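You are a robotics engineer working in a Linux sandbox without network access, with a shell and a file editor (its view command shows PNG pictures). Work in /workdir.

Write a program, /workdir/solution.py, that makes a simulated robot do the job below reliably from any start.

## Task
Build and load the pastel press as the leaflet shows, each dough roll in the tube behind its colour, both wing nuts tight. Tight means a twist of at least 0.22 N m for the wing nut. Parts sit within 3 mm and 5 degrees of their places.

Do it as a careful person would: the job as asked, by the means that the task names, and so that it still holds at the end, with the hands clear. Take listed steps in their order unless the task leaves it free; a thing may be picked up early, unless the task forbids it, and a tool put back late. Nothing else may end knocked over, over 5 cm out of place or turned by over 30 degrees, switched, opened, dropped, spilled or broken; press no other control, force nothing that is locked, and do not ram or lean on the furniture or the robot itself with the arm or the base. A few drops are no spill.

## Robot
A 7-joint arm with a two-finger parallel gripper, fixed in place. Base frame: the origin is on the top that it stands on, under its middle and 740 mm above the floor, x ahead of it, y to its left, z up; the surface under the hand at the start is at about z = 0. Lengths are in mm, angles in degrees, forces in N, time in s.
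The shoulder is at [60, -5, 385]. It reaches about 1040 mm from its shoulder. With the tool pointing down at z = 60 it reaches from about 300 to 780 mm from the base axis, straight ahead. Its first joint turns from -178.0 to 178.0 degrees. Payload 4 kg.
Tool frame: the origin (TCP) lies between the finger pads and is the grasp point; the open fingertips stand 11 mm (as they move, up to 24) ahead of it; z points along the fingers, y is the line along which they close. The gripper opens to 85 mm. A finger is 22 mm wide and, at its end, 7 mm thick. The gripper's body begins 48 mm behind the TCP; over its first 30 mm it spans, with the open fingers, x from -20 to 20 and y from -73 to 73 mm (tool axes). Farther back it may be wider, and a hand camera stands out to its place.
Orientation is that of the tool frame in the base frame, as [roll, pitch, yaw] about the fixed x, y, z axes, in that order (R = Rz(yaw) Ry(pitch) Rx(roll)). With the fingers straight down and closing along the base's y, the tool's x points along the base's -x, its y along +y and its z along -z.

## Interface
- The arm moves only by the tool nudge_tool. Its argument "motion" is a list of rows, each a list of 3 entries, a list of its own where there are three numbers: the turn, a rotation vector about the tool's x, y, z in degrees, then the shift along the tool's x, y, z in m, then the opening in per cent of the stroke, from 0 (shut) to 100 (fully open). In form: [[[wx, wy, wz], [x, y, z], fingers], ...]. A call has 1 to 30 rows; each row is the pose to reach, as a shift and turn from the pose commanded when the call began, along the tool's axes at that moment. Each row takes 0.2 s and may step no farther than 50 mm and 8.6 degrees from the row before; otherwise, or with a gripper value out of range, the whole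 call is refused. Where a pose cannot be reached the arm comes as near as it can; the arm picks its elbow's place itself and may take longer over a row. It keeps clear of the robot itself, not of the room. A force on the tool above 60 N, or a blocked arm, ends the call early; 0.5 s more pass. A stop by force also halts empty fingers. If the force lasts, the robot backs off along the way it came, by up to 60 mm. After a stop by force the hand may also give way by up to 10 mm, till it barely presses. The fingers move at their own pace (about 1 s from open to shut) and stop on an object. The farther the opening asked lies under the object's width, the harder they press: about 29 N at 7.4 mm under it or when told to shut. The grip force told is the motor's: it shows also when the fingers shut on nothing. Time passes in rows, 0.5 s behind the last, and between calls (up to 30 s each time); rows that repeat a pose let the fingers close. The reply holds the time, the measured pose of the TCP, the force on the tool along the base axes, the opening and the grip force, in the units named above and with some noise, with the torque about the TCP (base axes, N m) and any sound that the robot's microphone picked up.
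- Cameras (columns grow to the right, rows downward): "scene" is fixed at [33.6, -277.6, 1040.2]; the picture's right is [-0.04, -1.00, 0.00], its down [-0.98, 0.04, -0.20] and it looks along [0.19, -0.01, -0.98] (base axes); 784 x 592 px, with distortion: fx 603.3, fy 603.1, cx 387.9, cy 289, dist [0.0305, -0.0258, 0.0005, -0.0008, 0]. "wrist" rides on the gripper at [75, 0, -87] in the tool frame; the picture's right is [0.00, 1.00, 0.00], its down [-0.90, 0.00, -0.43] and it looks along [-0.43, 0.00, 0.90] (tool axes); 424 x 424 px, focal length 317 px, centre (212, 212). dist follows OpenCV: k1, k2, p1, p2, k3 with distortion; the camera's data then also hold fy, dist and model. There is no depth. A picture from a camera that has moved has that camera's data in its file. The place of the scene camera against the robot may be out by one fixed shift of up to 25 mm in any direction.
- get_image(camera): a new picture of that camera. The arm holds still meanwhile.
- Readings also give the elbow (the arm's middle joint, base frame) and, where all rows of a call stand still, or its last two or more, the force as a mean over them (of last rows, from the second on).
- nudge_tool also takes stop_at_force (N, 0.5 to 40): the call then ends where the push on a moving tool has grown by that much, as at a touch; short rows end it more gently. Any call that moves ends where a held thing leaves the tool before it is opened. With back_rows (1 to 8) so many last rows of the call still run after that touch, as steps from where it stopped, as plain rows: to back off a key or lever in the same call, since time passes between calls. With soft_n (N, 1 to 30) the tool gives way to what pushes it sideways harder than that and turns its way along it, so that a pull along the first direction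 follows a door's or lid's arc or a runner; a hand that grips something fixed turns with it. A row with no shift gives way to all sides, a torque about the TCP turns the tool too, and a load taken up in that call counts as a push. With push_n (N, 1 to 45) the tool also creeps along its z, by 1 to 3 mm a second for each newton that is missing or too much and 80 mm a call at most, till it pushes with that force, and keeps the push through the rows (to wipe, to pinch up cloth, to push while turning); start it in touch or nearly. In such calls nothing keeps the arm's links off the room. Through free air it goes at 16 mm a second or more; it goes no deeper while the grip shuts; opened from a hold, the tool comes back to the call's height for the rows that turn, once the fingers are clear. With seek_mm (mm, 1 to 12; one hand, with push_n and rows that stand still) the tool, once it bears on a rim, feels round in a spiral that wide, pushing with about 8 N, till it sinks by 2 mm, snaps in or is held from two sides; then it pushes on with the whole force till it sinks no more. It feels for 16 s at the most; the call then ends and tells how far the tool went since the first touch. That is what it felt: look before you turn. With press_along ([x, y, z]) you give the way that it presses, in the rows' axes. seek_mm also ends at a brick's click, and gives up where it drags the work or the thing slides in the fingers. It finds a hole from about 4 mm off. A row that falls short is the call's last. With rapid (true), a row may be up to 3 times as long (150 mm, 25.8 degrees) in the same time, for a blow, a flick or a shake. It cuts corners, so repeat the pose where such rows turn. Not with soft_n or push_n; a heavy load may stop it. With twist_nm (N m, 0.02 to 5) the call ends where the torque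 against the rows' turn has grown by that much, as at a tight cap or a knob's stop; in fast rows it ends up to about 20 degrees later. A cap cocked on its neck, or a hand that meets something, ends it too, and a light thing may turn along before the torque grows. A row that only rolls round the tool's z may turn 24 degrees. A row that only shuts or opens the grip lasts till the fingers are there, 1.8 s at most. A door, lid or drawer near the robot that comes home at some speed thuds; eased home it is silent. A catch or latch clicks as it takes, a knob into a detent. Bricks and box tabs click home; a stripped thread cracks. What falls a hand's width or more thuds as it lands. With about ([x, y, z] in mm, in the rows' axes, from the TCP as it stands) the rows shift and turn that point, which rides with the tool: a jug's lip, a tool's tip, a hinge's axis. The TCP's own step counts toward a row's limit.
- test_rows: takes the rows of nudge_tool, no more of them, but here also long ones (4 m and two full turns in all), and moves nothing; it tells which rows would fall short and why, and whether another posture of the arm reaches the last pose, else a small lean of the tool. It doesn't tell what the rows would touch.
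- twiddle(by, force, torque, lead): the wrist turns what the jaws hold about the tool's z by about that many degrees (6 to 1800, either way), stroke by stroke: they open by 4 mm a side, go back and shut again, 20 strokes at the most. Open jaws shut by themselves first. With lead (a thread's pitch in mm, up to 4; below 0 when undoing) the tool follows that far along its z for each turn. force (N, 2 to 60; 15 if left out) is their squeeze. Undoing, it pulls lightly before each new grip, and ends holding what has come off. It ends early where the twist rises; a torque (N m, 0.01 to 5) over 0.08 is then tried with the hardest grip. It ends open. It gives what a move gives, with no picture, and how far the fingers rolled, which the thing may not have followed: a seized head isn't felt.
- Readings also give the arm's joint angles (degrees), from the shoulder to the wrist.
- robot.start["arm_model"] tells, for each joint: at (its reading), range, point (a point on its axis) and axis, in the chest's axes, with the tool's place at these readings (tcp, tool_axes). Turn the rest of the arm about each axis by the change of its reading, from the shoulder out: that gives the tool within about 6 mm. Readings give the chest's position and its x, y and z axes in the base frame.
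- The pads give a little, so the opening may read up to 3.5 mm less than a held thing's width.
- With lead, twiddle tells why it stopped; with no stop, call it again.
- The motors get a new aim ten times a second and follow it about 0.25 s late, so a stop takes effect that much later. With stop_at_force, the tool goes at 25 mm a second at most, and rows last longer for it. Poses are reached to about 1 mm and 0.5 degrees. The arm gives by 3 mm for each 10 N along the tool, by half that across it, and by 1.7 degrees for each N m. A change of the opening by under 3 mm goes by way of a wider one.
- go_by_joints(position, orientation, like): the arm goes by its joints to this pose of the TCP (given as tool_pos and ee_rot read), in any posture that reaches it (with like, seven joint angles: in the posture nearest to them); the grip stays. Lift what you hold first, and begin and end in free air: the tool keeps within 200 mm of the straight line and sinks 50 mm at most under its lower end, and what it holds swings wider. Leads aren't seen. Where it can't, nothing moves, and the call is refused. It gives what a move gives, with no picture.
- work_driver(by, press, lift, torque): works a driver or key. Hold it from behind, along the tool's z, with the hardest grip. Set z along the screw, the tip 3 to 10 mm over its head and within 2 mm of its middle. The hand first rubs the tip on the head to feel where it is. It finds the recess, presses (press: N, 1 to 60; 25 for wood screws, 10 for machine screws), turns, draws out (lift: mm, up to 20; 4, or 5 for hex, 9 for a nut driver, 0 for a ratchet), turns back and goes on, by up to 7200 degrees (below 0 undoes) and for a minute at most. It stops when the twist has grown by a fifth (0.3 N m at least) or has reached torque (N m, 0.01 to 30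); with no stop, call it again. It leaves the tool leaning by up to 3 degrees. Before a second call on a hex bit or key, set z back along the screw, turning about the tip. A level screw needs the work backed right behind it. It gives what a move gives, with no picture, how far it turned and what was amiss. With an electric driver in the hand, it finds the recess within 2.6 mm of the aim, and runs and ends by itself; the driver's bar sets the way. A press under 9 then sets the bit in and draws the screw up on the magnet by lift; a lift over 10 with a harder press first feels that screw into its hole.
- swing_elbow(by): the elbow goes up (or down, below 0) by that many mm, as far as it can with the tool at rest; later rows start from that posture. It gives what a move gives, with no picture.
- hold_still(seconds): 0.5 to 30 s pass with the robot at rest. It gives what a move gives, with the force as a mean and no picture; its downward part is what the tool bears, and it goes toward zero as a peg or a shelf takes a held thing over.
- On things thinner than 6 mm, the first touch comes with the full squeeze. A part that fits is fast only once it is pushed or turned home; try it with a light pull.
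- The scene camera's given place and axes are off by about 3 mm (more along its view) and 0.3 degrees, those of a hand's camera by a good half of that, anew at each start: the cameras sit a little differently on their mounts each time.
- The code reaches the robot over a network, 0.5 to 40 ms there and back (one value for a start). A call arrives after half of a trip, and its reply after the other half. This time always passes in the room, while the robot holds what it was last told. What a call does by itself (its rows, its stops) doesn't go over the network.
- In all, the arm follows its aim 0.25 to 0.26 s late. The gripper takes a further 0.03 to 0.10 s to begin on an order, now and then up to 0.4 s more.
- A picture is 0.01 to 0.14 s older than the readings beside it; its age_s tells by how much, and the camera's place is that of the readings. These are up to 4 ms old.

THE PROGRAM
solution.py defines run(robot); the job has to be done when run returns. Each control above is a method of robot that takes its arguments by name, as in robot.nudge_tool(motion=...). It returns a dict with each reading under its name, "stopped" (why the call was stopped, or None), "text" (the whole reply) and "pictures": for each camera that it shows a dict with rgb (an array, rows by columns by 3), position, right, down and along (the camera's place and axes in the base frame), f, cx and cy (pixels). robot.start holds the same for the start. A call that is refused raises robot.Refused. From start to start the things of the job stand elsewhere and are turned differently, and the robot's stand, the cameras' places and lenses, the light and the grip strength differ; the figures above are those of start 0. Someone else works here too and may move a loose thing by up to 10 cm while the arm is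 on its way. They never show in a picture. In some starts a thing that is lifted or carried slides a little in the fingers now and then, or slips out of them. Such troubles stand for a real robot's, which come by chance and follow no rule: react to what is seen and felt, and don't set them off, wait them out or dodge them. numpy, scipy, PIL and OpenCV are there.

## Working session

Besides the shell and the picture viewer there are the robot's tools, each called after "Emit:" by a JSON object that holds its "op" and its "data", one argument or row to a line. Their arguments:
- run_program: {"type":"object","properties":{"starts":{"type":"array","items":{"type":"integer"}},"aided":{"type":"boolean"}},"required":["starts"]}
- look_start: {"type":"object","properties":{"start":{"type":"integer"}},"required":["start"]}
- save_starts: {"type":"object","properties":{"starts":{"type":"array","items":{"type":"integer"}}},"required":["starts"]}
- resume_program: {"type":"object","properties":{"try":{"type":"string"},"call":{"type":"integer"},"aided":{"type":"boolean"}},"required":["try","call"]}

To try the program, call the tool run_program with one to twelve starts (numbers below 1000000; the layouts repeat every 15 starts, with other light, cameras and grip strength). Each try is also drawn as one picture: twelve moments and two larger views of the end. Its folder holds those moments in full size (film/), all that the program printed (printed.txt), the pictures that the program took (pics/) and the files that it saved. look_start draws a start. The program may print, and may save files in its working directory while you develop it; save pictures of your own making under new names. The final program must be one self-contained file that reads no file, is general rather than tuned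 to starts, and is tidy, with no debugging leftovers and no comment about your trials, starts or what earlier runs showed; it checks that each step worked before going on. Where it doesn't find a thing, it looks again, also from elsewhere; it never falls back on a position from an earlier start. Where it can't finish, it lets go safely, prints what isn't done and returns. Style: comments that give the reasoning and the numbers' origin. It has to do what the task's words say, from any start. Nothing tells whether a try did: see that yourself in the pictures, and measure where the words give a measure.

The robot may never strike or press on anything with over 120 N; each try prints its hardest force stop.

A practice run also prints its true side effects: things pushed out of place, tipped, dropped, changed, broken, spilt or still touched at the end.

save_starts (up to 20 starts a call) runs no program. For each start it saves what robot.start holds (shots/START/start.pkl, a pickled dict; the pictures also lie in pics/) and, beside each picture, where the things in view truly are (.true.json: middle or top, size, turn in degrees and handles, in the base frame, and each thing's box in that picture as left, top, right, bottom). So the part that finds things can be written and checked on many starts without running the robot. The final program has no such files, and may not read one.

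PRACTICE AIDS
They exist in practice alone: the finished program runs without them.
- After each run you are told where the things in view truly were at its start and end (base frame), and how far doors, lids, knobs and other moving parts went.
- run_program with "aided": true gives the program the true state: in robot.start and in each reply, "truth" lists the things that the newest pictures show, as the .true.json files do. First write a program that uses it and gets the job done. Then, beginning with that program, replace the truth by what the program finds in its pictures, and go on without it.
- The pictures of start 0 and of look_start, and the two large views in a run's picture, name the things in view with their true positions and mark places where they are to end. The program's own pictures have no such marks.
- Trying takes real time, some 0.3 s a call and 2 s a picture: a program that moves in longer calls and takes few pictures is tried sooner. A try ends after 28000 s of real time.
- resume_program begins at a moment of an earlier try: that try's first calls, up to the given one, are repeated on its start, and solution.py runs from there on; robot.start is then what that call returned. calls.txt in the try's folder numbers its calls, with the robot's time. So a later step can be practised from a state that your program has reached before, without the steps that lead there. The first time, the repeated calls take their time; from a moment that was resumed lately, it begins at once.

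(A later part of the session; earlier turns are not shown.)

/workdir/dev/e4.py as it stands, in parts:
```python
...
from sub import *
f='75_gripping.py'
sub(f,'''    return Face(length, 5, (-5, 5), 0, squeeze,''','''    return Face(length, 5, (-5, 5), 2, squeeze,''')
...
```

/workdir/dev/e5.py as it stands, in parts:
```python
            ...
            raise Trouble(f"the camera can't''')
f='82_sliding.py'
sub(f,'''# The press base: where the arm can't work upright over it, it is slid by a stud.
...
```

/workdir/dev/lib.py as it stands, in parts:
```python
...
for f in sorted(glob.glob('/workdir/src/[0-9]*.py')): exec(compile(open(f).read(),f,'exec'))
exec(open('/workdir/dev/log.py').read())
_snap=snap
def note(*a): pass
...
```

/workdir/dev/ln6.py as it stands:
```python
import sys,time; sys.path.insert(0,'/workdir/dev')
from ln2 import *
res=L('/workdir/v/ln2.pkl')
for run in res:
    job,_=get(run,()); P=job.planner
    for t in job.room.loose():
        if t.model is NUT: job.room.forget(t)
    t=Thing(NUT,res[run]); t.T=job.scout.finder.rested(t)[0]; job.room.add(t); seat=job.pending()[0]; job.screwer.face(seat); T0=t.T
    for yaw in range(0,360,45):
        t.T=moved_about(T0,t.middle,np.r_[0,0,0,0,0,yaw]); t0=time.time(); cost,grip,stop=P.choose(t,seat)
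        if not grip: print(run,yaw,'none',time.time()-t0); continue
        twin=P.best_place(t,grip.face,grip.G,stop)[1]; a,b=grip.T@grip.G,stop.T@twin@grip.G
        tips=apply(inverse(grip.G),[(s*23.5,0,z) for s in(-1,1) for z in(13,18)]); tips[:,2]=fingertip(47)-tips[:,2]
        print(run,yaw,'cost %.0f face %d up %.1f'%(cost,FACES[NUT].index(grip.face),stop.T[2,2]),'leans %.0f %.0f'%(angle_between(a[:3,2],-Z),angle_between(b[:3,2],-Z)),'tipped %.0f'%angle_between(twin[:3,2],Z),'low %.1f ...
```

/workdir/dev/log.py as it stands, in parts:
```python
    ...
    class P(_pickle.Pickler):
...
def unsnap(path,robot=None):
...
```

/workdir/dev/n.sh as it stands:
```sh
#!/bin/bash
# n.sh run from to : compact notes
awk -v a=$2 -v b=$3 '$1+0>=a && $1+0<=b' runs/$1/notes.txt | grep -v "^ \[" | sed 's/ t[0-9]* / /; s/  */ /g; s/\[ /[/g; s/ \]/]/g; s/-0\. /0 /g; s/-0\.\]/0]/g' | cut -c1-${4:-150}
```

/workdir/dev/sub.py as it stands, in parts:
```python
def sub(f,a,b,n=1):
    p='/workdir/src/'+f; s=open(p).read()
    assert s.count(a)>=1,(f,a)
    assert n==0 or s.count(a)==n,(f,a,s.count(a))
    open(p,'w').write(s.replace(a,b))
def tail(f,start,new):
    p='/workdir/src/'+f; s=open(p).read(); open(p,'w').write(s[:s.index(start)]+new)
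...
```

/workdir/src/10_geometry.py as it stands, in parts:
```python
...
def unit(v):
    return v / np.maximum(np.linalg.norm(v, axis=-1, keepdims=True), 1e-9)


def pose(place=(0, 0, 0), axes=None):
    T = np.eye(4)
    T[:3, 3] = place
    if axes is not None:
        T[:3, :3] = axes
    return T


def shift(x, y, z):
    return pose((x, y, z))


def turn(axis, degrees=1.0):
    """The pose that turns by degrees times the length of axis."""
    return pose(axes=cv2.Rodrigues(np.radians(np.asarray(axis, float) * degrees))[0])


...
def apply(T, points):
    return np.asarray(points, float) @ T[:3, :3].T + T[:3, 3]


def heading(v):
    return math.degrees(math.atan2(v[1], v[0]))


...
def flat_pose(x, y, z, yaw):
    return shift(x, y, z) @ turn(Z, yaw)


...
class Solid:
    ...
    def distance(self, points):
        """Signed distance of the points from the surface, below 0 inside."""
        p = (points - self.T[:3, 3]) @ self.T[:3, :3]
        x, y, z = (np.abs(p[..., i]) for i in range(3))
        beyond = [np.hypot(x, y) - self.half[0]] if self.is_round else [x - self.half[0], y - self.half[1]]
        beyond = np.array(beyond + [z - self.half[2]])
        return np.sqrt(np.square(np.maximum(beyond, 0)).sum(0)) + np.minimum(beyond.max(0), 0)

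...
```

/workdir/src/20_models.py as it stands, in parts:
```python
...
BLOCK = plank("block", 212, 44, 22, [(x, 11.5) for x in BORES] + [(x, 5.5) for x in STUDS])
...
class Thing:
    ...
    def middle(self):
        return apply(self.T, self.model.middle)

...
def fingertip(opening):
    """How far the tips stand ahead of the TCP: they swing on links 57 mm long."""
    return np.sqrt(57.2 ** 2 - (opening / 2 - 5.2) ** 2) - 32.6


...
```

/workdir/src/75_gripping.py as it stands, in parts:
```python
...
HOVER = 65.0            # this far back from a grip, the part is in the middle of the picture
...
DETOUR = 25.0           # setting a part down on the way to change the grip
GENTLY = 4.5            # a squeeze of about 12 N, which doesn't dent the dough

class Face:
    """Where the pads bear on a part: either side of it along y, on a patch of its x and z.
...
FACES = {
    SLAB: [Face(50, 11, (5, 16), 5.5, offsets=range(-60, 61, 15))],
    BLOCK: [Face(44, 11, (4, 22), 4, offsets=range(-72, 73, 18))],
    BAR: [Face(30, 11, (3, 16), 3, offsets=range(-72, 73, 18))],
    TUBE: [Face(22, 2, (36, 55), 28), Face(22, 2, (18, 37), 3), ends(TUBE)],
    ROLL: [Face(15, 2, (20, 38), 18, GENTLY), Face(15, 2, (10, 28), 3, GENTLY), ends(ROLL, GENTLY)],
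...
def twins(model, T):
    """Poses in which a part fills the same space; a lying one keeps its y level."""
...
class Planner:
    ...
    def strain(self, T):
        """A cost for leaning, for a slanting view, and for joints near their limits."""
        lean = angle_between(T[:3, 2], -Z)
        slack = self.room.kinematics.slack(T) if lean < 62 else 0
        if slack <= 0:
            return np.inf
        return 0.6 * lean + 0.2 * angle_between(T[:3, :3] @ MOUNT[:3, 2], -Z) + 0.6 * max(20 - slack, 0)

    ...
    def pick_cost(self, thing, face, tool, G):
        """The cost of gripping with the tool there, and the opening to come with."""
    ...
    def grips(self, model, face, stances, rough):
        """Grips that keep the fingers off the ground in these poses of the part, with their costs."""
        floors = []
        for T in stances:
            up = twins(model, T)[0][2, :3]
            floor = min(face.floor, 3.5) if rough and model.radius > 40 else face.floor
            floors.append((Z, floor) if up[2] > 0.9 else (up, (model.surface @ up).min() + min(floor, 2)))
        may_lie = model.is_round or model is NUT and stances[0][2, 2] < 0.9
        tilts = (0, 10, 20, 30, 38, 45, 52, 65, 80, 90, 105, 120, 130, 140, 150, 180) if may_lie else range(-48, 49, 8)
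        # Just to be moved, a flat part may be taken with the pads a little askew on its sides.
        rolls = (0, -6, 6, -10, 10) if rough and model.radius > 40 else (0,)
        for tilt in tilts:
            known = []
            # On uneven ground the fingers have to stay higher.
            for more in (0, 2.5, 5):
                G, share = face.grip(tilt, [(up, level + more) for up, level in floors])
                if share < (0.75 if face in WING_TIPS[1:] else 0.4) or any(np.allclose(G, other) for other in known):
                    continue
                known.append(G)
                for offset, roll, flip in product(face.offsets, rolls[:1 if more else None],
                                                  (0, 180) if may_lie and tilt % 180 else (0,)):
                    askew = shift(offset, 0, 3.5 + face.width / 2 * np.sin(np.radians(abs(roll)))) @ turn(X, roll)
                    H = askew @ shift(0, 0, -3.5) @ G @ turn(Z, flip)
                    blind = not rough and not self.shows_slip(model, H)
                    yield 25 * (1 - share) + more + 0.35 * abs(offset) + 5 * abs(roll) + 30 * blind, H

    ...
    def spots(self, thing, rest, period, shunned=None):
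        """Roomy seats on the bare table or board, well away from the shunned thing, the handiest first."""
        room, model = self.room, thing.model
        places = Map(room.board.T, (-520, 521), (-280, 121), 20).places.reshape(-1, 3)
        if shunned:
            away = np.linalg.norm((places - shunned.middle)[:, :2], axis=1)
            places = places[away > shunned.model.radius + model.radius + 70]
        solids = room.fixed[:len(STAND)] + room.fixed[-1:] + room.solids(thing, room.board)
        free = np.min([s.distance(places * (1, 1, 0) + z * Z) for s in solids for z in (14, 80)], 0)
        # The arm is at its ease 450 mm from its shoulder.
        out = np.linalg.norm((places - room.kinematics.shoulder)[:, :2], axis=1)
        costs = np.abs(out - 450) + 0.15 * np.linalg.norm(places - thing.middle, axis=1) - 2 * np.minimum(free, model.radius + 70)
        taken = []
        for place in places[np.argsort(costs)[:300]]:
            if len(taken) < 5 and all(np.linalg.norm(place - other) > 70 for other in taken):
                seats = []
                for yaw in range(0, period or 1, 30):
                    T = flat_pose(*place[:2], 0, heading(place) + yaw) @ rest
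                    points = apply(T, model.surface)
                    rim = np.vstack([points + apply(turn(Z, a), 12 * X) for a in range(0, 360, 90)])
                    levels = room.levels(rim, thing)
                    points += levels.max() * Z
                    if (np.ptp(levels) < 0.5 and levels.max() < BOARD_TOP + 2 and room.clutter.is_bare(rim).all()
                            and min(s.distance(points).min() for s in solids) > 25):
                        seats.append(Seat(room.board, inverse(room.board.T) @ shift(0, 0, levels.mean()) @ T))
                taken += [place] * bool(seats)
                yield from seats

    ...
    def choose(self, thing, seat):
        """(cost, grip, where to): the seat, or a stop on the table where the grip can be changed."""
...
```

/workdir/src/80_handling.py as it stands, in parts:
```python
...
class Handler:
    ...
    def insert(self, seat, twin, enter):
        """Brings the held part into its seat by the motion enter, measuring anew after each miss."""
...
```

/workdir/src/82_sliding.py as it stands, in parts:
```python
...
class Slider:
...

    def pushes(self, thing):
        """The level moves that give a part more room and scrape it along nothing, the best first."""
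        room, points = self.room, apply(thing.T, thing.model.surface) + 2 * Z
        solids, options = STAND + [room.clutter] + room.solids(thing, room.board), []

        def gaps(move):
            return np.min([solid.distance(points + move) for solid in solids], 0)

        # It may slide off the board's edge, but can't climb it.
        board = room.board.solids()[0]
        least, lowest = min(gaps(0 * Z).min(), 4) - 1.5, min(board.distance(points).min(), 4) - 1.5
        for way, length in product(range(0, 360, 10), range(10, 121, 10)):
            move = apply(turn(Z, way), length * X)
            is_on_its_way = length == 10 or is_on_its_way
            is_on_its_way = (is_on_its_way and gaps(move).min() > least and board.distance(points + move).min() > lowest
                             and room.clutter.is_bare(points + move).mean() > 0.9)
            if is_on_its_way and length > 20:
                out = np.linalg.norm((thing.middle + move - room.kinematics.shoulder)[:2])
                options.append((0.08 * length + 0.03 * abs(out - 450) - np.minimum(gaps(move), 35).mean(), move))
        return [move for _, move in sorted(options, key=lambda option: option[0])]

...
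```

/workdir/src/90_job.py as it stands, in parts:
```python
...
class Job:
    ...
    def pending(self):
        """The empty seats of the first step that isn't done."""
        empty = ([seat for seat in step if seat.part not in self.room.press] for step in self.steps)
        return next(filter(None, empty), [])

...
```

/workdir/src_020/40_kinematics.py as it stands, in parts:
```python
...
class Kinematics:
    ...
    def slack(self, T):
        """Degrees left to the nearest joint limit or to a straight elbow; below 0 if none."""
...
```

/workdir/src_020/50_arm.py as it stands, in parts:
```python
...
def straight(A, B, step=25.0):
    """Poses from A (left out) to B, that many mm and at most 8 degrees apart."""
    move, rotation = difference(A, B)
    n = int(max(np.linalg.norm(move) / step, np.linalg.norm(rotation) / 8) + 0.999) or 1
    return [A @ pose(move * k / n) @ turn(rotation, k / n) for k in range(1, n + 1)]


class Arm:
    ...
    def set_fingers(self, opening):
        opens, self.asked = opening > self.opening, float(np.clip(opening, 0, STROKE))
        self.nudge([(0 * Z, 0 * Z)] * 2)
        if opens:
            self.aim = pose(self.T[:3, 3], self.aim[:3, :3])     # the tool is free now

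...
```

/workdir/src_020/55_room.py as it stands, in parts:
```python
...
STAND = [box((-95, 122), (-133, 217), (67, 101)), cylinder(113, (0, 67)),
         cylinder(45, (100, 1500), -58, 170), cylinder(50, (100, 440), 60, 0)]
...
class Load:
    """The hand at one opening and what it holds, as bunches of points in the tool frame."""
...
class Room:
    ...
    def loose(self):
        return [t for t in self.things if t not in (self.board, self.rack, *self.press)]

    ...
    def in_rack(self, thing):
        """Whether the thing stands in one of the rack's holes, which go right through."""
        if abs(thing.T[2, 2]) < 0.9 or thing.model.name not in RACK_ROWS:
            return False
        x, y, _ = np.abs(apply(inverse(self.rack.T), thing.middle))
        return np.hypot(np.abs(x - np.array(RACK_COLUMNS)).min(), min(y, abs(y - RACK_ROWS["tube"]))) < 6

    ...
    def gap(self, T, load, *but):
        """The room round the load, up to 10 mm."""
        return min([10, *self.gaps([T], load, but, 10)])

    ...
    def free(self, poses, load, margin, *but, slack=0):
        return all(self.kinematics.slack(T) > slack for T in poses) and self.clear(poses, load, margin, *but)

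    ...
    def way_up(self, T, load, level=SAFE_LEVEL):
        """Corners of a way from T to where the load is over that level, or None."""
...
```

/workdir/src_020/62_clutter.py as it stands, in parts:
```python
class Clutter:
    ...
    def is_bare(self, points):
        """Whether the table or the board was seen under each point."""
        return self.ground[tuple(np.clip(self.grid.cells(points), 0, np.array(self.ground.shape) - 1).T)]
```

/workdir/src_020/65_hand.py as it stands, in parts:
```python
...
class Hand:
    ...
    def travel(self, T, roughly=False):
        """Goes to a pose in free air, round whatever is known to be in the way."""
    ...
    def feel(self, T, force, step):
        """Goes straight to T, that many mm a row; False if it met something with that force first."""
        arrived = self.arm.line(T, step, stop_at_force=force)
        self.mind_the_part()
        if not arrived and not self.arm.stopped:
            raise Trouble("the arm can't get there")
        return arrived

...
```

View /workdir/v/a.png

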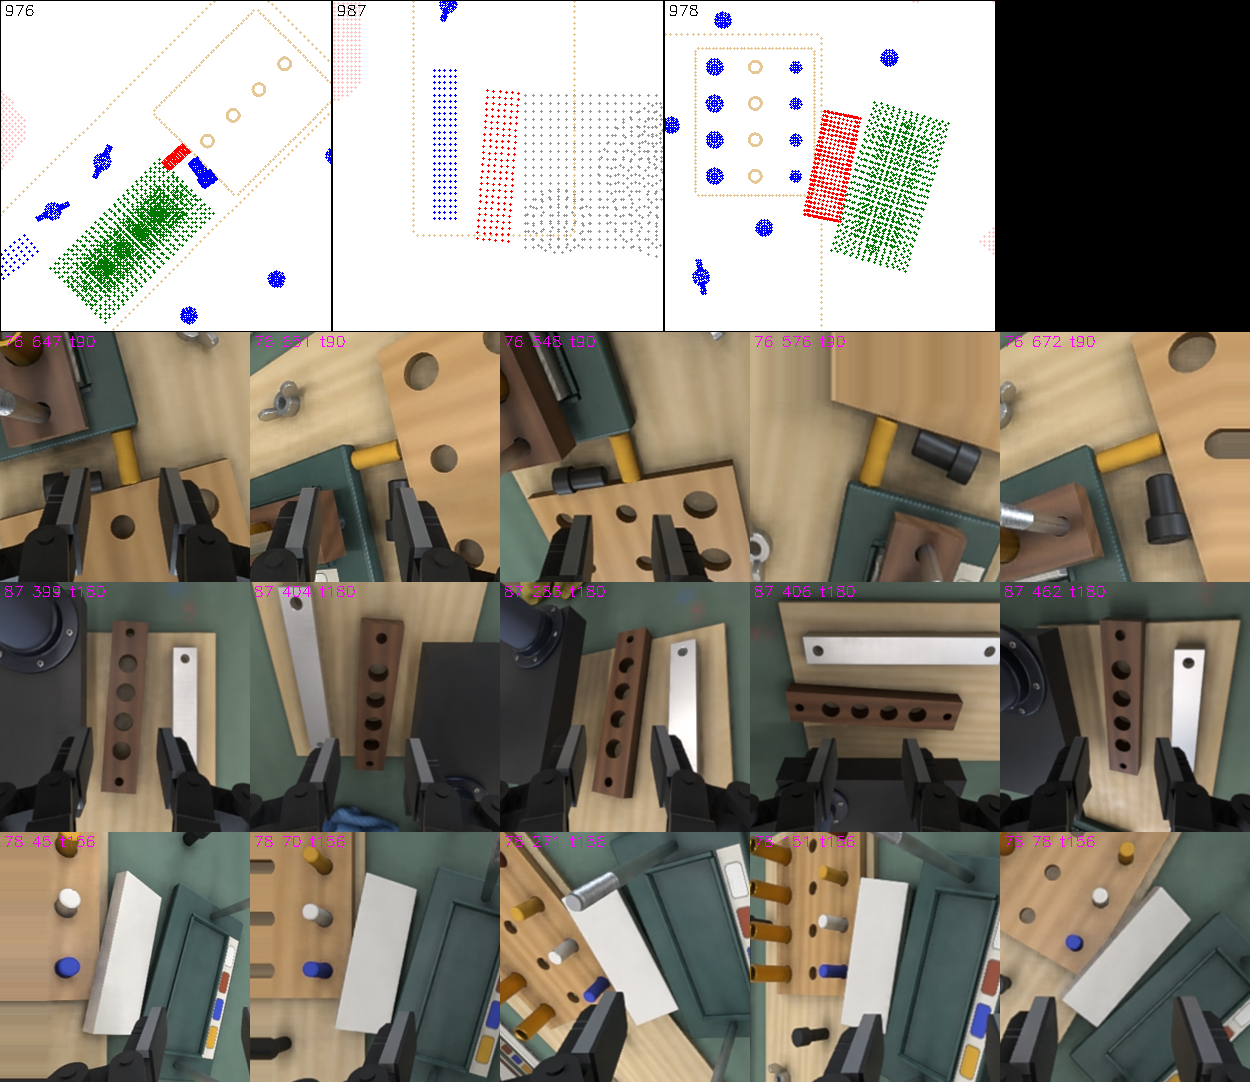

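```bash
cd /workdir && cat > dev/e6.py <<'E'
import sys; sys.path.insert(0,'/workdir/dev')
from sub import *
sub('75_gripping.py','''BLOCK: [Face(44, 11, (4, 22), 4, offsets=range(-72, 73, 18))]''','''BLOCK: [Face(44, 11, (4, 22), 4, offsets=range(-90, 91, 18))]''')
f='82_sliding.py'
tail(f,'''    def pushes(self, thing):''','''    def pushes(self, thing, along):
        """The level moves that give a part more room and drive it into nothing but those along, the best first."""
        room, points = self.room, apply(thing.T, thing.model.surface) + 2 * Z
        solids, options = STAND + [room.clutter] + room.solids(thing, room.board, *along), []

        def gaps(solids, move):
            return np.min([solid.distance(points + move) for solid in solids], 0)

        # It may slide off the board's edge, but can't climb it.
        limits = [(group, min(gaps(group, 0).min(), 4) - 1.5) for group in (solids, room.board.solids())]
        for way in range(0, 360, 10):
            for length in range(10, 121, 10):
                move = apply(turn(Z, way), length * X)
                if room.clutter.is_bare(points + move).mean() < 0.9 or any(gaps(g, move).min() < least for g, least in limits):
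                    break
                out = np.linalg.norm((thing.middle + move - room.kinematics.shoulder)[:2])
                cost = 0.08 * length + 0.03 * abs(out - AT_EASE) - np.minimum(gaps(solids, move), 35).mean()
                options += [(cost, move)] * (length > 20)
        return [move for _, move in sorted(options, key=lambda option: option[0])]

    def pusher(self, thing, along, move):
        """The tool's pose from which the shut fingers push the part's middle through the move, or None."""
        room, load, ahead = self.room, Load(0), unit(move)
        points = apply(thing.T, thing.model.surface)
        points = points[np.abs((points - thing.middle) @ np.cross(Z, ahead)) < 9]
        behind = ((points - thing.middle) @ ahead).min()
        top = points[(points - thing.middle) @ ahead < behind + 8, 2].max()
        # The shut fingers are 22 by 27 mm across. They push as low as they can, so as not to tip it.
        for depth, lean, roll in product((12, 8, 4), (0, 15, -15, 30, 45), range(0, 360, 90)):
            tip = thing.middle + (behind - 17) * ahead
            tool = flat_pose(*tip[:2], top - depth, heading(ahead)) @ turn(Y, 180 - lean) @ turn(Z, roll)
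            tool = tool @ shift(0, 0, -fingertip(0))
            approach, end = [tool @ shift(0, 0, -back) for back in (0, 10, 24, 42, HOVER)], pose(move) @ tool
            if (room.free(approach, load, 1.5) and room.free(straight(tool, end, 10), load, 1.5, thing, *along)
                    and room.way_up(approach[-1], load) and room.way_up(end @ shift(0, 0, -45), load)):
                return tool
        return None

    def push_out(self, thing):
        """Pushes a part that can't be gripped out of its corner; if need be, small loose ones go along."""
        room = self.room
        small = [t for t in room.loose() if t.model.radius < 40 and not room.in_rack(t)]
        options = ((move, self.pusher(thing, along, move)) for along in ([], small) for move in self.pushes(thing, along)[:60])
        move, tool = next((option for option in options if option[1] is not None), (None, None))
        note('push out', thing, move, tool is not None and tool[:3, 2:].T)  #dev
        if tool is not None:
            self.arm.set_fingers(0)
            self.hand.travel(tool @ shift(0, 0, -HOVER))
            if self.hand.feel(tool, 5, 4):
                # The heaviest part weighs 8 N, so with more than 10 it is caught.
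                self.hand.feel(pose(move) @ tool, 10, 4)
                note('pushed', (self.arm.T - tool)[:3, 3], self.arm.force, self.arm.stopped)  #dev
''')
f='75_gripping.py'
sub(f,'''        # The arm is at its ease 450 mm from its shoulder.
''','')
sub(f,'np.abs(out - 450)','np.abs(out - AT_EASE)')
sub(f,'''GENTLY = 4.5 ''','''AT_EASE = 450.0         # this far from the shoulder, the hand can lean most freely
GENTLY = 4.5 ''')
E
python3 dev/e6.py && cat > dev/po.py <<'E'
import sys,time; sys.path.insert(0,'/workdir/dev')
import lib
from lib import *
lib.note=print
for a in sys.argv[1:]:
    job,T=unsnap(a); P=job.planner; S=job.slider; S.handler=job.handler
    t=[t for t in job.room.loose() if np.allclose(t.T,T)][0]; seat=[s for s in job.pending() if s.part.colour==t.colour][0]
    t0=time.time(); c=P.choose(t,seat); print(a,t,t.middle.round(),t.T[2,:3].round(2),'choose',c[0],c[1] and c[1].G[:3,2:].T,'%.0fs'%(time.time()-t0)); t0=time.time()
    job.arm.set_fingers=lambda *a:None; job.hand.travel=lambda *a:None; job.hand.feel=lambda *a:False
    S.push_out(t); print('%.0fs'%(time.time()-t0))
E
time python3 dev/po.py runs/020_start78/snap0068_nogrip.pkl runs/020_start76/snap0478_nogrip.pkl $(ls runs/020_start87/snap*nogrip* | head -1)
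```

```text
runs/020_start78/snap0068_nogrip.pkl slab [542. 132.  19.] [ 0.02 -0.4   0.92] choose inf None 7s
push out slab [ 59.09 -10.42   0.  ] [[  0.    -0.    -1.  ]
 [450.68 147.66  42.08]]
1s
runs/020_start76/snap0478_nogrip.pkl yellow roll [ 521. -157.   15.] [-1.  0.  0.] choose inf None 7s
push out yellow roll [-19.28 -22.98   0.  ] [[  -0.     -0.     -1.  ]
 [ 537.01 -137.74   34.88]]
4s
runs/020_start87/snap0175_nogrip.pkl block [ 21. 256.  19.] [-0. -0.  1.] choose inf None 4s
push out block [-30.   0.   0.] [[ -0.     0.    -1.  ]
 [144.62 256.33  41.95]]
2s
real	0m27.031s
user	0m26.732s
sys	0m0.480s
```

```bash
cd /workdir && cat > dev/p87.py <<'E'
import sys,time; sys.path.insert(0,'/workdir/dev')
from lib import *
job,T=unsnap('/workdir/dev/st/snap0987_nogrip.pkl'); P=job.planner; room=job.room
t=[t for t in job.room.loose() if np.allclose(t.T,T)][0]; face=FACES[BLOCK][0]; out=[]
print(t.T)
for cost,G in P.grips(BLOCK,face,(t.T,),True):
    for U in twins(BLOCK,t.T):
        tool=U@G
        if P.strain(tool)<np.inf and tool[0,3]>60:
            ld=Load(51); gaps=[(s.distance(apply(tool,ld.points.reshape(-1,3)))-ld.spare.ravel()).min() for s in room.fixed+room.solids(t)]
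            out.append((min(gaps),int(np.argmin(gaps)),tool[:3,3].round(),tool[:3,2].round(2),tool[:3,0].round(1),room.gap(shift(0,0,28)@tool,Load(44),t),room.kinematics.slack(tool),P.pick_cost(t,face,tool,G)[0]))
for o in sorted(out,key=lambda o:-o[0])[:12]: print(*[round(x,1) if isinstance(x,float) else x for x in o])
E
python3 dev/p87.py; dev/n.sh 020_start87 60 176 150 | grep -v "found\|straighten" | tail -22
```

```text
[[ -1.    -0.07  -0.    20.95]
 [  0.07  -1.    -0.   256.35]
 [ -0.    -0.     1.     7.53]
 [  0.     0.     0.     1.  ]]
1.3 0 [120. 245.  38.] [-0.73  0.17 -0.66] [-0.7 -0.1  0.7] -9.0 8.1 inf
1.3 0 [120. 245.  38.] [-0.73  0.17 -0.66] [ 0.7  0.1 -0.7] -9.0 40.5 inf
0.8 0 [120. 247.  36.] [-0.74  0.12 -0.67] [-0.7 -0.   0.7] -8.8 0.5 inf
0.8 0 [120. 247.  36.] [-0.74  0.12 -0.67] [ 0.7  0.  -0.7] -8.8 39.7 inf
-0.2 0 [120. 249.  34.] [-0.74  0.05 -0.67] [ 0.7 -0.  -0.7] -8.5 38.5 inf
-2.7 0 [117. 250.  37.] [-0.74  0.05 -0.67] [ 0.7 -0.  -0.7] -8.5 38.4 inf
-3.1 0 [120. 249.  39.] [-0.74  0.05 -0.67] [ 0.7 -0.  -0.7] -8.5 38.5 inf
-3.2 0 [120. 252.  36.] [-0.75 -0.02 -0.67] [ 0.7 -0.1 -0.7] -4.8 37.5 inf
-3.9 0 [120. 253.  38.] [-0.75 -0.06 -0.66] [-0.7  0.2  0.7] -4.5 2.5 inf
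-3.9 0 [120. 253.  38.] [-0.75 -0.06 -0.66] [ 0.7 -0.2 -0.7] -4.5 36.8 inf
-4.3 0 [118. 250.  35.] [-0.64  0.05 -0.77] [ 0.8 -0.1 -0.6] -10.4 37.1 inf
-4.4 0 [120. 249.  38.] [-0.64  0.05 -0.77] [ 0.8 -0.1 -0.6] -8.5 37.1 inf
121 closed 50.00 [-0.07 -0.02 0.24] [0.1 -0.52 -0.89 -0.06 0.15 -0.1]
122 gripped 0.88 0.88 [-0.62 0.25 0.72 -0.02 0. 0.] T[-0.1 0 -0.3] t5
123 lifted 50.00 [0.06 0.21 -1.35] [-0.02 -0.02 -0.01]
126 in hand 0.87 0.87 [0.15 -0.12 -0.27 -0.02 -0.4 -0.02] T[-0.4 -0.2 0.4] t3
126 press 0.88 [0.02 0.48 -0.09] T[-1.1 0.4 0.3] t3
130 down -0.33 False [0.5 -0.3 -1.1] [1.35 0.18]
136 press 0.84 [-0.34 -0.32 0.07] T[-0.7 0.2 0.3] t3
136 check slab 0.91 [-0.24 0.04 0.05 0.01 0 0.13] T[-0.6 0.4 -0.3] t3
136 -- block 96.54 False [[-0.64 -0.08 -0.76]
140 hover block 0.44 [-0.45 -0.25 0.2 -0.02 0.03 -0.03] T[-1.1 -0.1 0.6] t0
144 closed 45.00 [-0.17 -0.54 2.26] [1.62 0.32 -0.48 -0.14 -0.05 -0.21]
145 gripped 0.85 0.85 [0.25 1.24 -0.28 0.56 0 0.81] T[-0.5 0.8 0.7] t1
146 lifted 44.20 [-0.05 -0.09 -0.87] [0.02 -0.06 -0.01]
148 TROUBLE the block slipped out of the fingers 
152 press 0.87 [0.3 -0.27 0.04] T[-0.9 0.6 0.3] t3
155 press 0.80 [-0.02 0.29 0.18] T[-1.2 0.4 0.3] t3
155 check block 0.00 [-1.15 1.29 0.53 -1.39 0.07 0.01] T[-316.2 129.3 -31.8] t180
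175 measure press 0.80 [338.32 130.01 5.15] yaw 78.02 tilt [-0.09 -2.68] [0.11 -0.31 -0.18 -0.07 0.04 -0.24]
175 missing [] []
175 -- block inf True None
175 -- neighbour None
175 TROUBLE the block can't be gripped where it is 
```

```bash
cd /workdir && sed -i 's/if may_lie else range(-48, 49, 8)/if may_lie else range(-56, 57, 8)/' src/75_gripping.py && python3 dev/po.py dev/st/snap0987_nogrip.pkl; sed -i 's/range(0,360,45)/range(0,360,72)/' dev/ln6.py; python3 dev/ln6.py
```

```text
dev/st/snap0987_nogrip.pkl block [ 21. 256.  19.] [-0. -0.  1.] choose inf None 4s
push out block [-30.   0.   0.] [[ -0.     0.    -1.  ]
 [144.62 256.33  41.95]]
2s
020_start81 0 cost 88 face 4 up 1.0 leans 0 58 tipped 33 low 3.8 2.2 [[-3.0, 0.9], [2.0, 0.9], [-3.0, 13.1], [2.0, 13.1]] 3s
020_start81 72 cost 69 face 4 up 1.0 leans 25 34 tipped 33 low 1.6 3.1 [[1.9, -0.8], [6.4, 1.3], [-3.3, 10.2], [1.2, 12.4]] 1s
020_start81 144 cost 69 face 4 up 1.0 leans 25 34 tipped 33 low 1.6 3.1 [[1.9, -0.8], [6.4, 1.3], [-3.3, 10.2], [1.2, 12.4]] 1s
020_start81 216 cost 89 face 4 up 1.0 leans 0 58 tipped 33 low 3.8 2.2 [[-3.0, 0.9], [2.0, 0.9], [-3.0, 13.1], [2.0, 13.1]] 3s
020_start81 288 cost 82 face 4 up 1.0 leans 10 48 tipped 33 low 1.1 1.7 [[-1.9, 1.5], [3.0, 2.4], [-4.0, 13.5], [0.9, 14.3]] 1s
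020_start89 0 cost 110 face 2 up 0.0 leans 6 30 tipped 0 low 1.6 -9.0 [[-2.6, 5.5], [1.7, 3.0], [-2.6, 5.5], [1.7, 3.0]] 24s
020_start89 72 cost 110 face 2 up 0.0 leans 6 30 tipped 0 low 1.6 -9.0 [[-2.6, 5.5], [1.7, 3.0], [-2.6, 5.5], [1.7, 3.0]] 29s
020_start89 144 cost 116 face 2 up 0.0 leans 36 0 tipped 0 low 1.7 -4.0 [[5.0, 4.0], [10.0, 4.0], [5.0, 4.0], [10.0, 4.0]] 31s
020_start89 216 cost 123 face 2 up 0.0 leans 4 40 tipped 0 low 1.2 -8.3 [[6.3, 6.9], [2.5, 3.7], [6.3, 6.9], [2.5, 3.7]] 13s
020_start89 288 cost 112 face 2 up 0.0 leans 4 40 tipped 0 low 1.2 -8.3 [[-6.3, 6.9], [-2.5, 3.7], [-6.3, 6.9], [-2.5, 3.7]] 20s
```

```bash
cd /workdir && ls && ls src dev && wc -l src/* && cat dev/build.sh && ls runs | tail -30
```

```text
__pycache__
dev
old
pics
runs
shots
solution.py
src
src_015
src_018
src_019
src_020
start0
v
dev:
b1.py
b2.py
b3.py
b4.py
base.py
build.sh
c1.py
cache
cam.py
cl.py
col.py
col2.py
crop.py
e1.py
e2.py
e3.py
e4.py
e5.py
e6.py
exp1.py
exp2.py
f1.py
f10.py
f11.py
f12.py
f13.py
f14.py
f15.py
f1all.sh
f2.py
f3.py
f4.py
f5.py
f6.py
f7.py
f8.py
f9.py
fall.py
g1.py
g2.py
h1.py
j1.py
lay.py
lib.py
ln.py
ln2.py
ln3.py
ln4.py
ln5.py
ln6.py
ln7.py
log.py
mock.py
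mont.py
n.sh
p1.py
p2.py
p2all.sh
p3.py
p4.py
p87.py
po.py
rect.py
replay.py
s1.py
s2.py
sab.py
shape.py
sheet.py
sl.py
st
state.py
stress.py
sub.py
sv.py
t1.py
t2.py
t3.py
t4.py
t5.py
t6.py
why.py
xnut.py
z1.py

src:
10_geometry.py
20_models.py
30_vision.py
40_kinematics.py
50_arm.py
55_room.py
60_finding.py
62_clutter.py
65_hand.py
70_looking.py
75_gripping.py
80_handling.py
82_sliding.py
85_nuts.py
90_job.py
   171 src/10_geometry.py
   196 src/20_models.py
   279 src/30_vision.py
    89 src/40_kinematics.py
   115 src/50_arm.py
   207 src/55_room.py
   319 src/60_finding.py
    43 src/62_clutter.py
   149 src/65_hand.py
   327 src/70_looking.py
   330 src/75_gripping.py
   180 src/80_handling.py
   159 src/82_sliding.py
   176 src/85_nuts.py
   176 src/90_job.py
  2916 total
#!/bin/bash
# build.sh [extra dev files]: solution.py from src; without extras it is the final file, free of the dev lines
cd /workdir
if [ $# -gt 0 ]; then cat src/[0-9]*.py "$@" > solution.py; else cat src/[0-9]*.py | grep -v '  #dev$' > solution.py; fi
python3 - <<'P'
import re
s=open('/workdir/solution.py').read()
open('/workdir/solution.py','w').write(re.sub(r'\n{4,}','\n\n\n',s).rstrip('\n')+'\n')
P
python3 -m py_compile solution.py
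018_start45
018_start47
018_start50
018_start51
018_start52
018_start53
018_start55
018_start56
018_start58
018_start59
019_start60
019_start61
019_start62
019_start63
019_start64
019_start66
019_start67
019_start69
019_start72
019_start74
020_start75
020_start76
020_start78
020_start79
020_start80
020_start81
020_start83
020_start84
020_start87
020_start89
```

```bash
cd /workdir && cat src/10_geometry.py src/20_models.py
```

```text
import math
from functools import lru_cache
from itertools import islice, product

import cv2
import numpy as np
from scipy import ndimage, optimize
from scipy.spatial.transform import Rotation

# ---------------------------------------------------------------------------
# Geometry. Lengths are in mm, angles in degrees; a pose is a 4 x 4 matrix.
# ---------------------------------------------------------------------------

X, Y, Z = np.eye(3)


def unit(v):
    return v / np.maximum(np.linalg.norm(v, axis=-1, keepdims=True), 1e-9)


def pose(place=(0, 0, 0), axes=None):
    T = np.eye(4)
    T[:3, 3] = place
    if axes is not None:
        T[:3, :3] = axes
    return T


def shift(x, y, z):
    return pose((x, y, z))


def turn(axis, degrees=1.0):
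    """The pose that turns by degrees times the length of axis."""
    return pose(axes=cv2.Rodrigues(np.radians(np.asarray(axis, float) * degrees))[0])


def turn_vector(T):
    return Rotation.from_matrix(T[:3, :3]).as_rotvec(degrees=True)


def inverse(T):
    return np.linalg.inv(T)


def apply(T, points):
    return np.asarray(points, float) @ T[:3, :3].T + T[:3, 3]


def heading(v):
    return math.degrees(math.atan2(v[1], v[0]))


def angle_between(a, b):
    return math.degrees(math.acos(max(-1, min(a @ b / math.sqrt((a @ a) * (b @ b)), 1))))


def flat_pose(x, y, z, yaw):
    return shift(x, y, z) @ turn(Z, yaw)


def difference(A, B):
    """Shift and turn from pose A to pose B, in A's axes."""
    D = inverse(A) @ B
    return D[:3, 3], turn_vector(D)


def apart(A, B):
    """How far two poses differ at most, in mm or degrees."""
    return np.abs(np.r_[difference(A, B)]).max()


def between(A, B, share):
    move, rotation = difference(A, B)
    return A @ pose(move * share) @ turn(rotation, share)


class Solid:
    """A box, or a cylinder along its own z, given by its middle and half sizes."""

    def __init__(self, T, half, is_round):
        self.T, self.half, self.is_round = T, np.array(half, float), is_round
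        self.radius = np.sqrt(self.half @ self.half)

    def moved(self, T):
        return Solid(T @ self.T, self.half, self.is_round)

    def distance(self, points):
        """Signed distance of the points from the surface, below 0 inside."""
        p = (points - self.T[:3, 3]) @ self.T[:3, :3]
        x, y, z = (np.abs(p[..., i]) for i in range(3))
        beyond = [np.hypot(x, y) - self.half[0]] if self.is_round else [x - self.half[0], y - self.half[1]]
        beyond = np.array(beyond + [z - self.half[2]])
        return np.sqrt(np.square(np.maximum(beyond, 0)).sum(0)) + np.minimum(beyond.max(0), 0)

    def crossing(self, points, eye, grow=0.0):
        """Where the lines from the points (0) to the eye (1) leave the solid, grown by that much; 0 if they miss it."""
        p = (points - self.T[:3, 3]) @ self.T[:3, :3]
        d = (eye - points) @ self.T[:3, :3]
        d[np.abs(d) < 1e-9] = 1e-9
        half = self.half + grow
        a, b = (-half - p) / d, (half - p) / d
        enter, leave = np.minimum(a, b), np.maximum(a, b)
        if self.is_round:
            dd = (d[:, :2] ** 2).sum(1)
            mid = -(p[:, :2] * d[:, :2]).sum(1) / dd
            square = mid ** 2 - ((p[:, :2] ** 2).sum(1) - half[0] ** 2) / dd
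            width = np.where(square > 0, np.sqrt(np.abs(square)), -1)
            enter[:, :2], leave[:, :2] = (mid - width)[:, None], (mid + width)[:, None]
        leave = np.minimum(leave.min(1), 1)
        return leave * (np.maximum(enter.max(1), 0) < leave)

    def outline(self):
        """Few points that span the solid: a long one gets rings of them all along."""
        ring = circle(0, 0, 0, 1, 0.4)[0][:, :2] if self.is_round else [(1, 1), (1, -1), (-1, 1), (-1, -1)]
        levels = np.linspace(-1, 1, int(self.half[2] / 25) + 2)
        return apply(self.T, np.c_[np.tile(ring, (len(levels), 1)), levels.repeat(len(ring))] * self.half)

    def surface(self, step):
        """Points on the surface, about a step apart."""
        ticks = [np.linspace(-h, h, int(np.ceil(2 * h / step)) + 1) for h in self.half]
        if self.is_round:
            r = self.half[0]
            rings = [(r, z) for z in ticks[2]]
            rings += [(s, z) for s in np.arange(0, r - step / 2, step) for z in ticks[2][[0, -1]]]
            p = np.vstack([circle(0, 0, z, s, step)[0] for s, z in rings])
        else:
            p = np.stack(np.meshgrid(*ticks), -1).reshape(-1, 3)
            p = p[(np.abs(p) > self.half - 1e-6).any(1)]
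        return apply(self.T, p)


def box(x, y, z):
    """A box from its ranges along the three axes."""
    low, high = np.sort([x, y, z]).T
    return Solid(pose((low + high) / 2), (high - low) / 2, False)


def cylinder(radius, z, x=0, y=0):
    return Solid(shift(x, y, (z[0] + z[1]) / 2), (radius, radius, abs(z[1] - z[0]) / 2), True)


def line(a, b, step=3.0):
    """Points and tangents along a straight edge; its corners are left out."""
    a, b = np.array(a, float), np.array(b, float)
    n = max(int(np.linalg.norm(b - a) / step), 1)
    return a + np.outer((np.arange(n) + 0.5) / n, b - a), np.tile(unit(b - a), (n, 1))


def circle(x, y, z, radius, step=1.6):
    n = max(int(2 * np.pi * radius / step), 8)
    a = np.arange(n) * 2 * np.pi / n
    c, s = np.cos(a), np.sin(a)
    return np.c_[x + radius * c, y + radius * s, np.full(n, z)], np.c_[-s, c, np.zeros(n)]


def join(curves):
    return tuple(np.vstack(part) for part in zip(*curves))


def rectangle(x, y, z, corner=0.0, step=3.0):
    """The four sides of a level rectangle, less its rounded corners."""
    return join([line((x[0] + corner, v, z), (x[1] - corner, v, z), step) for v in y]
                + [line((u, y[0] + corner, z), (u, y[1] - corner, z), step) for u in x])


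def box_edges(x, y, z, corner=1.0, step=3.0):
    return join([rectangle(x, y, h, corner, step) for h in z]
                + [line((u, v, z[0]), (u, v, z[1]), step) for u in x for v in y])


# ---------------------------------------------------------------------------
# The parts, as measured in close hand-camera pictures. Each one's origin is in
# the middle of its underside, with x along its length.
# ---------------------------------------------------------------------------

BOARD_TOP = 8.0
PLATE_TOP = 18.0                      # of the press base
SLAB_TOP = PLATE_TOP + 16.0
BLOCK_TOP = SLAB_TOP + 22.0
TUBE_TOP = SLAB_TOP + 55.0
ROLL_TOP = SLAB_TOP + 38.0
RAM_TOP = ROLL_TOP + 40.0
BAR_TOP = RAM_TOP + 16.0
STUD_TOP = 140.0
STUDS = (-92.0, 92.0)
BORES = (-54.0, -18.0, 18.0, 54.0)    # of the block; the colour chips lie in front of them
CHIP_Y = -43.5
NUT_HEIGHT = 12.0                     # of its hub
PITCH = 1.5                           # the studs are M10
RACK_COLUMNS = (-78.0, -26.0, 26.0, 78.0)
RACK_ROWS = {"roll": -58.0, "ram": 0.0, "tube": 58.0}
RACK_TOP = 10.0
RACK_PLACE = shift(255, -20, BOARD_TOP)    # the rack is fixed to the board


class Model:
    """A part's solids, the edges that it shows, and the cylinders whose outline it shows."""

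    def __init__(self, name, solids, edges, outlined=(), rounded=(), sunken=(), flats=(), is_round=False):
        self.name, self.solids, self.outlined, self.is_round = name, solids, outlined, is_round
        # A rounded edge shows only as an outline, where just one of its faces is seen: (curve, their normals).
        self.rounded = rounded
        # An edge at the foot of a chamfer is seen through the face that it lies in: (curve, that face's z).
        self.sunken = sunken
        # A thin plate's outline is clear only within 45 degrees of its face: (curve, that face's normal).
        self.flats = flats
        self.points, self.tangents = join(edges)
        self.surface = np.vstack([s.surface(max(4.0, s.half.max() / 12)) for s in solids])
        self.middle = (self.surface.min(0) + self.surface.max(0)) / 2
        self.size = np.ptp(self.surface, axis=0)
        self.radius = np.linalg.norm(self.surface - self.middle, axis=1).max()

    def contour(self, eye):
        """Edge points and tangents for an eye at that place in the part's frame."""
        curves = [(self.points, self.tangents)]
        for (points, tangents), side, top in self.rounded:
            outline = ((eye - points) * side).sum(1) * ((eye - points) @ top) < 0
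            curves.append((points[outline], tangents[outline]))
        for (points, tangents), face in self.sunken:
            if (eye[2] - face) / (face - points[0, 2]) > 20:
                curves.append((points + (eye - points) * (face - points[0, 2]) / (eye[2] - points[0, 2]), tangents))
        curves += [curve for curve, normal in self.flats if angle_between(eye - self.middle, normal) < 45]
        for c in self.outlined:
            middle, (r, _, h) = c.T[:3, 3], c.half
            to_eye = (eye - middle) * (1, 1, 0)
            near = r / np.linalg.norm(to_eye)
            if near < 0.9:
                e = unit(to_eye)
                for side in (-1, 1):
                    p = middle + r * (near * e + side * np.sqrt(1 - near ** 2) * np.cross(Z, e))
                    curves.append(line(p - h * Z, p + h * Z, 2.0))
        return join(curves)


def plank(name, length, width, height, holes=()):
    ranges = (-length / 2, length / 2), (-width / 2, width / 2), (0, height)
    rims = [circle(x, 0, height, r) for x, r in holes]
    return Model(name, [box(*ranges)], [box_edges(*ranges)] + rims)


def make_base():
    # The plate's edges are rounded: its outline runs 4 mm over its foot and 2 mm under its top.
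    plate = (-110, 110), (-55, 55), (4, PLATE_TOP - 2)
    studs = [cylinder(5, (PLATE_TOP, STUD_TOP - 1), x) for x in STUDS]
    threads = [cylinder(5, (104, STUD_TOP - 1), x) for x in STUDS]
    rim = box((-80, 80), (-30, 30), (PLATE_TOP - 2, PLATE_TOP + 4))
    label = PLATE_TOP + 0.3
    edges = [rectangle(*plate[:2], 4, corner=4)]
    edges += [line((x, -52, label), (x, -35, label), 2) for x in (-80.3, 80.3)]
    edges += [rectangle((x - 14.2, x + 14.2), (CHIP_Y - 8, CHIP_Y + 8), label, 4, 2) for x in BORES]
    edges += [circle(x, 0, STUD_TOP, 4.0, 0.8) for x in STUDS]
    rounded = [(line((-106, 55 * s, 16), (106, 55 * s, 16)), s * Y, Z) for s in (-1, 1)]
    rounded += [(line((110 * s, -51, 16), (110 * s, 51, 16)), s * X, Z) for s in (-1, 1)]
    core = box((-106, 106), (-51, 51), (0, PLATE_TOP))
    return Model("base", [core, box(*plate), rim] + studs, edges, threads, rounded)


def make_rack():
    body = (-105, 105), (-85, 85), (0, RACK_TOP)
    holes = [circle(x, RACK_ROWS["ram"], RACK_TOP, 8.5, 1.0) for x in RACK_COLUMNS]
    return Model("rack", [box(*body)], [rectangle(*body[:2], RACK_TOP, 2, 5)] + holes)


def make_turned(name, steps, rims, rounded_rims=(), sunken_rims=()):
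    solids = [cylinder(r, z) for r, z in steps]
    rounded = [(circle(0, 0, z, r), circle(0, 0, 0, r)[0], Z) for r, z in rounded_rims]
    sunken = [(circle(0, 0, z, r), face) for r, z, face in sunken_rims]
    return Model(name, solids, [circle(0, 0, z, r) for r, z in rims], solids, rounded, sunken, is_round=True)


def make_nut():
    hub = cylinder(11, (0, NUT_HEIGHT))
    wings = [box((side * 10, side * 24), (-2.5, 2.5), (4, 24)) for side in (-1, 1)]
    edges = [circle(0, 0, NUT_HEIGHT, 11, 1.2), circle(0, 0, 0, 11), circle(0, 0, NUT_HEIGHT, 5, 1.0)]
    edges += [line((side * 14, y, 21), (side * 22, y, 21), 1.2) for side in (-1, 1) for y in (-2.5, 2.5)]
    corners = (11, 2.6), (14.5, 3), (23, 13), (23.7, 18), (21.5, 23.5), (14.5, 23.7), (9.3, 13)
    flats = [(line((side * a[0], y, a[1]), (side * b[0], y, b[1]), 1.2), y * Y)
             for side in (-1, 1) for y in (-2.5, 2.5) for a, b in zip(corners, corners[1:])]
    return Model("wing nut", [hub] + wings, edges, [hub], flats=flats)


BOARD = Model("board", [box((-380, 380), (-115, 115), (0, BOARD_TOP))],
              [rectangle((-380, 380), (-115, 115), BOARD_TOP, 2, 8)])
RACK = make_rack()
BASE = make_base()
SLAB = plank("slab", 150, 50, 16)
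BLOCK = plank("block", 212, 44, 22, [(x, 11.5) for x in BORES] + [(x, 5.5) for x in STUDS])
BAR = plank("bar", 212, 30, 16, [(x, 5.6) for x in STUDS])
TUBE = make_turned("tube", [(11, (0, 55))], [(11, 0), (10.9, 54.8)], sunken_rims=[(7.9, 53.9, 55), (7.9, 1.1, 0)])
ROLL = make_turned("roll", [(7.5, (0, 38))], [(7.3, 0)], [(7.3, 38)])
RAM = make_turned("ram", [(7.5, (0, 26)), (11, (26, 40))], [(7.3, 0), (11, 26), (10.8, 40)])
NUT = make_nut()


class Group:
    """Things that move as one, in the frame of the first. It can be fitted like a model."""

    def __init__(self, things):
        self.members = [(t.model, inverse(things[0].T) @ t.T) for t in things]
        self.solids = [s.moved(T) for model, T in self.members for s in model.solids]
        self.middle = things[0].model.middle

    def contour(self, eye):
        curves = [(T, model.contour(apply(inverse(T), eye))) for model, T in self.members]
        return join([(apply(T, points), tangents @ T[:3, :3].T) for T, (points, tangents) in curves])


class Thing:
    """A part of the job and where it is believed to be."""

    def __init__(self, model, T, colour=None):
        self.model, self.T, self.colour = model, T, colour
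        self.is_propped = False     # in a hole or on other parts, so that it may lie any way

    def __str__(self):
        return f"{self.colour} {self.model.name}" if self.colour else self.model.name

    @property
    def middle(self):
        return apply(self.T, self.model.middle)

    def solids(self):
        return [s.moved(self.T) for s in self.model.solids]


# ---------------------------------------------------------------------------
# The hand, in the tool frame, from the data sheet and side views of it.
# ---------------------------------------------------------------------------

STROKE = 85.0
PAD_HALF = 11.0
# The hand camera's place and axes (right, down, along): it looks in by 25.5 degrees.
MOUNT = shift(75, 0, -87.4) @ turn(Y, -25.5) @ turn(Z, 90)


def fingertip(opening):
    """How far the tips stand ahead of the TCP: they swing on links 57 mm long."""
    return np.sqrt(57.2 ** 2 - (opening / 2 - 5.2) ** 2) - 32.6


def finger_solids(opening):
    tip, y = fingertip(opening), opening / 2
    pads = [box((-PAD_HALF, PAD_HALF), (s * y, s * (y + 7)), (tip - 38, tip)) for s in (-1, 1)]
    backs = [box((-8, 8), (s * (y + 7), s * (y + 13.5)), (tip - 38, tip - 6)) for s in (-1, 1)]
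    return pads + backs


def body_solids(opening):
    tip, y = fingertip(opening), opening / 2
    links = []
    for s in (-1, 1):
        links += [box((-17.5, 17.5), (s * y, s * (y + 15)), (tip - 52, tip - 38)),
                  box((-14, 14), (s * y, s * (y + 32)), (tip - 62, tip - 41)),
                  box((-14, 14), (0, s * max(y + 32, 56)), (tip - 82, tip - 62)),
                  box((-14, 14), (0, s * max(y + 32, 67)), (-92, tip - 82))]
    camera = Solid(MOUNT @ shift(0, 0, -13), (13, 13, 12), False)
    return links + [box((-20, 20), (-42, 42), (-101, -48)), cylinder(39, (-300, -101)),
                    box((-54, -30), (-19, 19), (-119, -82)), camera, box((37, 70), (-6, 6), (-126, -104)),
                    box((33, 78), (-46, 46), (-165, -139)), cylinder(55, (-360, -230))]


def hand_in_view(tool, opening):
    """The parts of the hand that its camera can see: the fingers, their links and the palm."""
    return [s.moved(tool) for s in finger_solids(opening) + body_solids(opening)[:9]]
```

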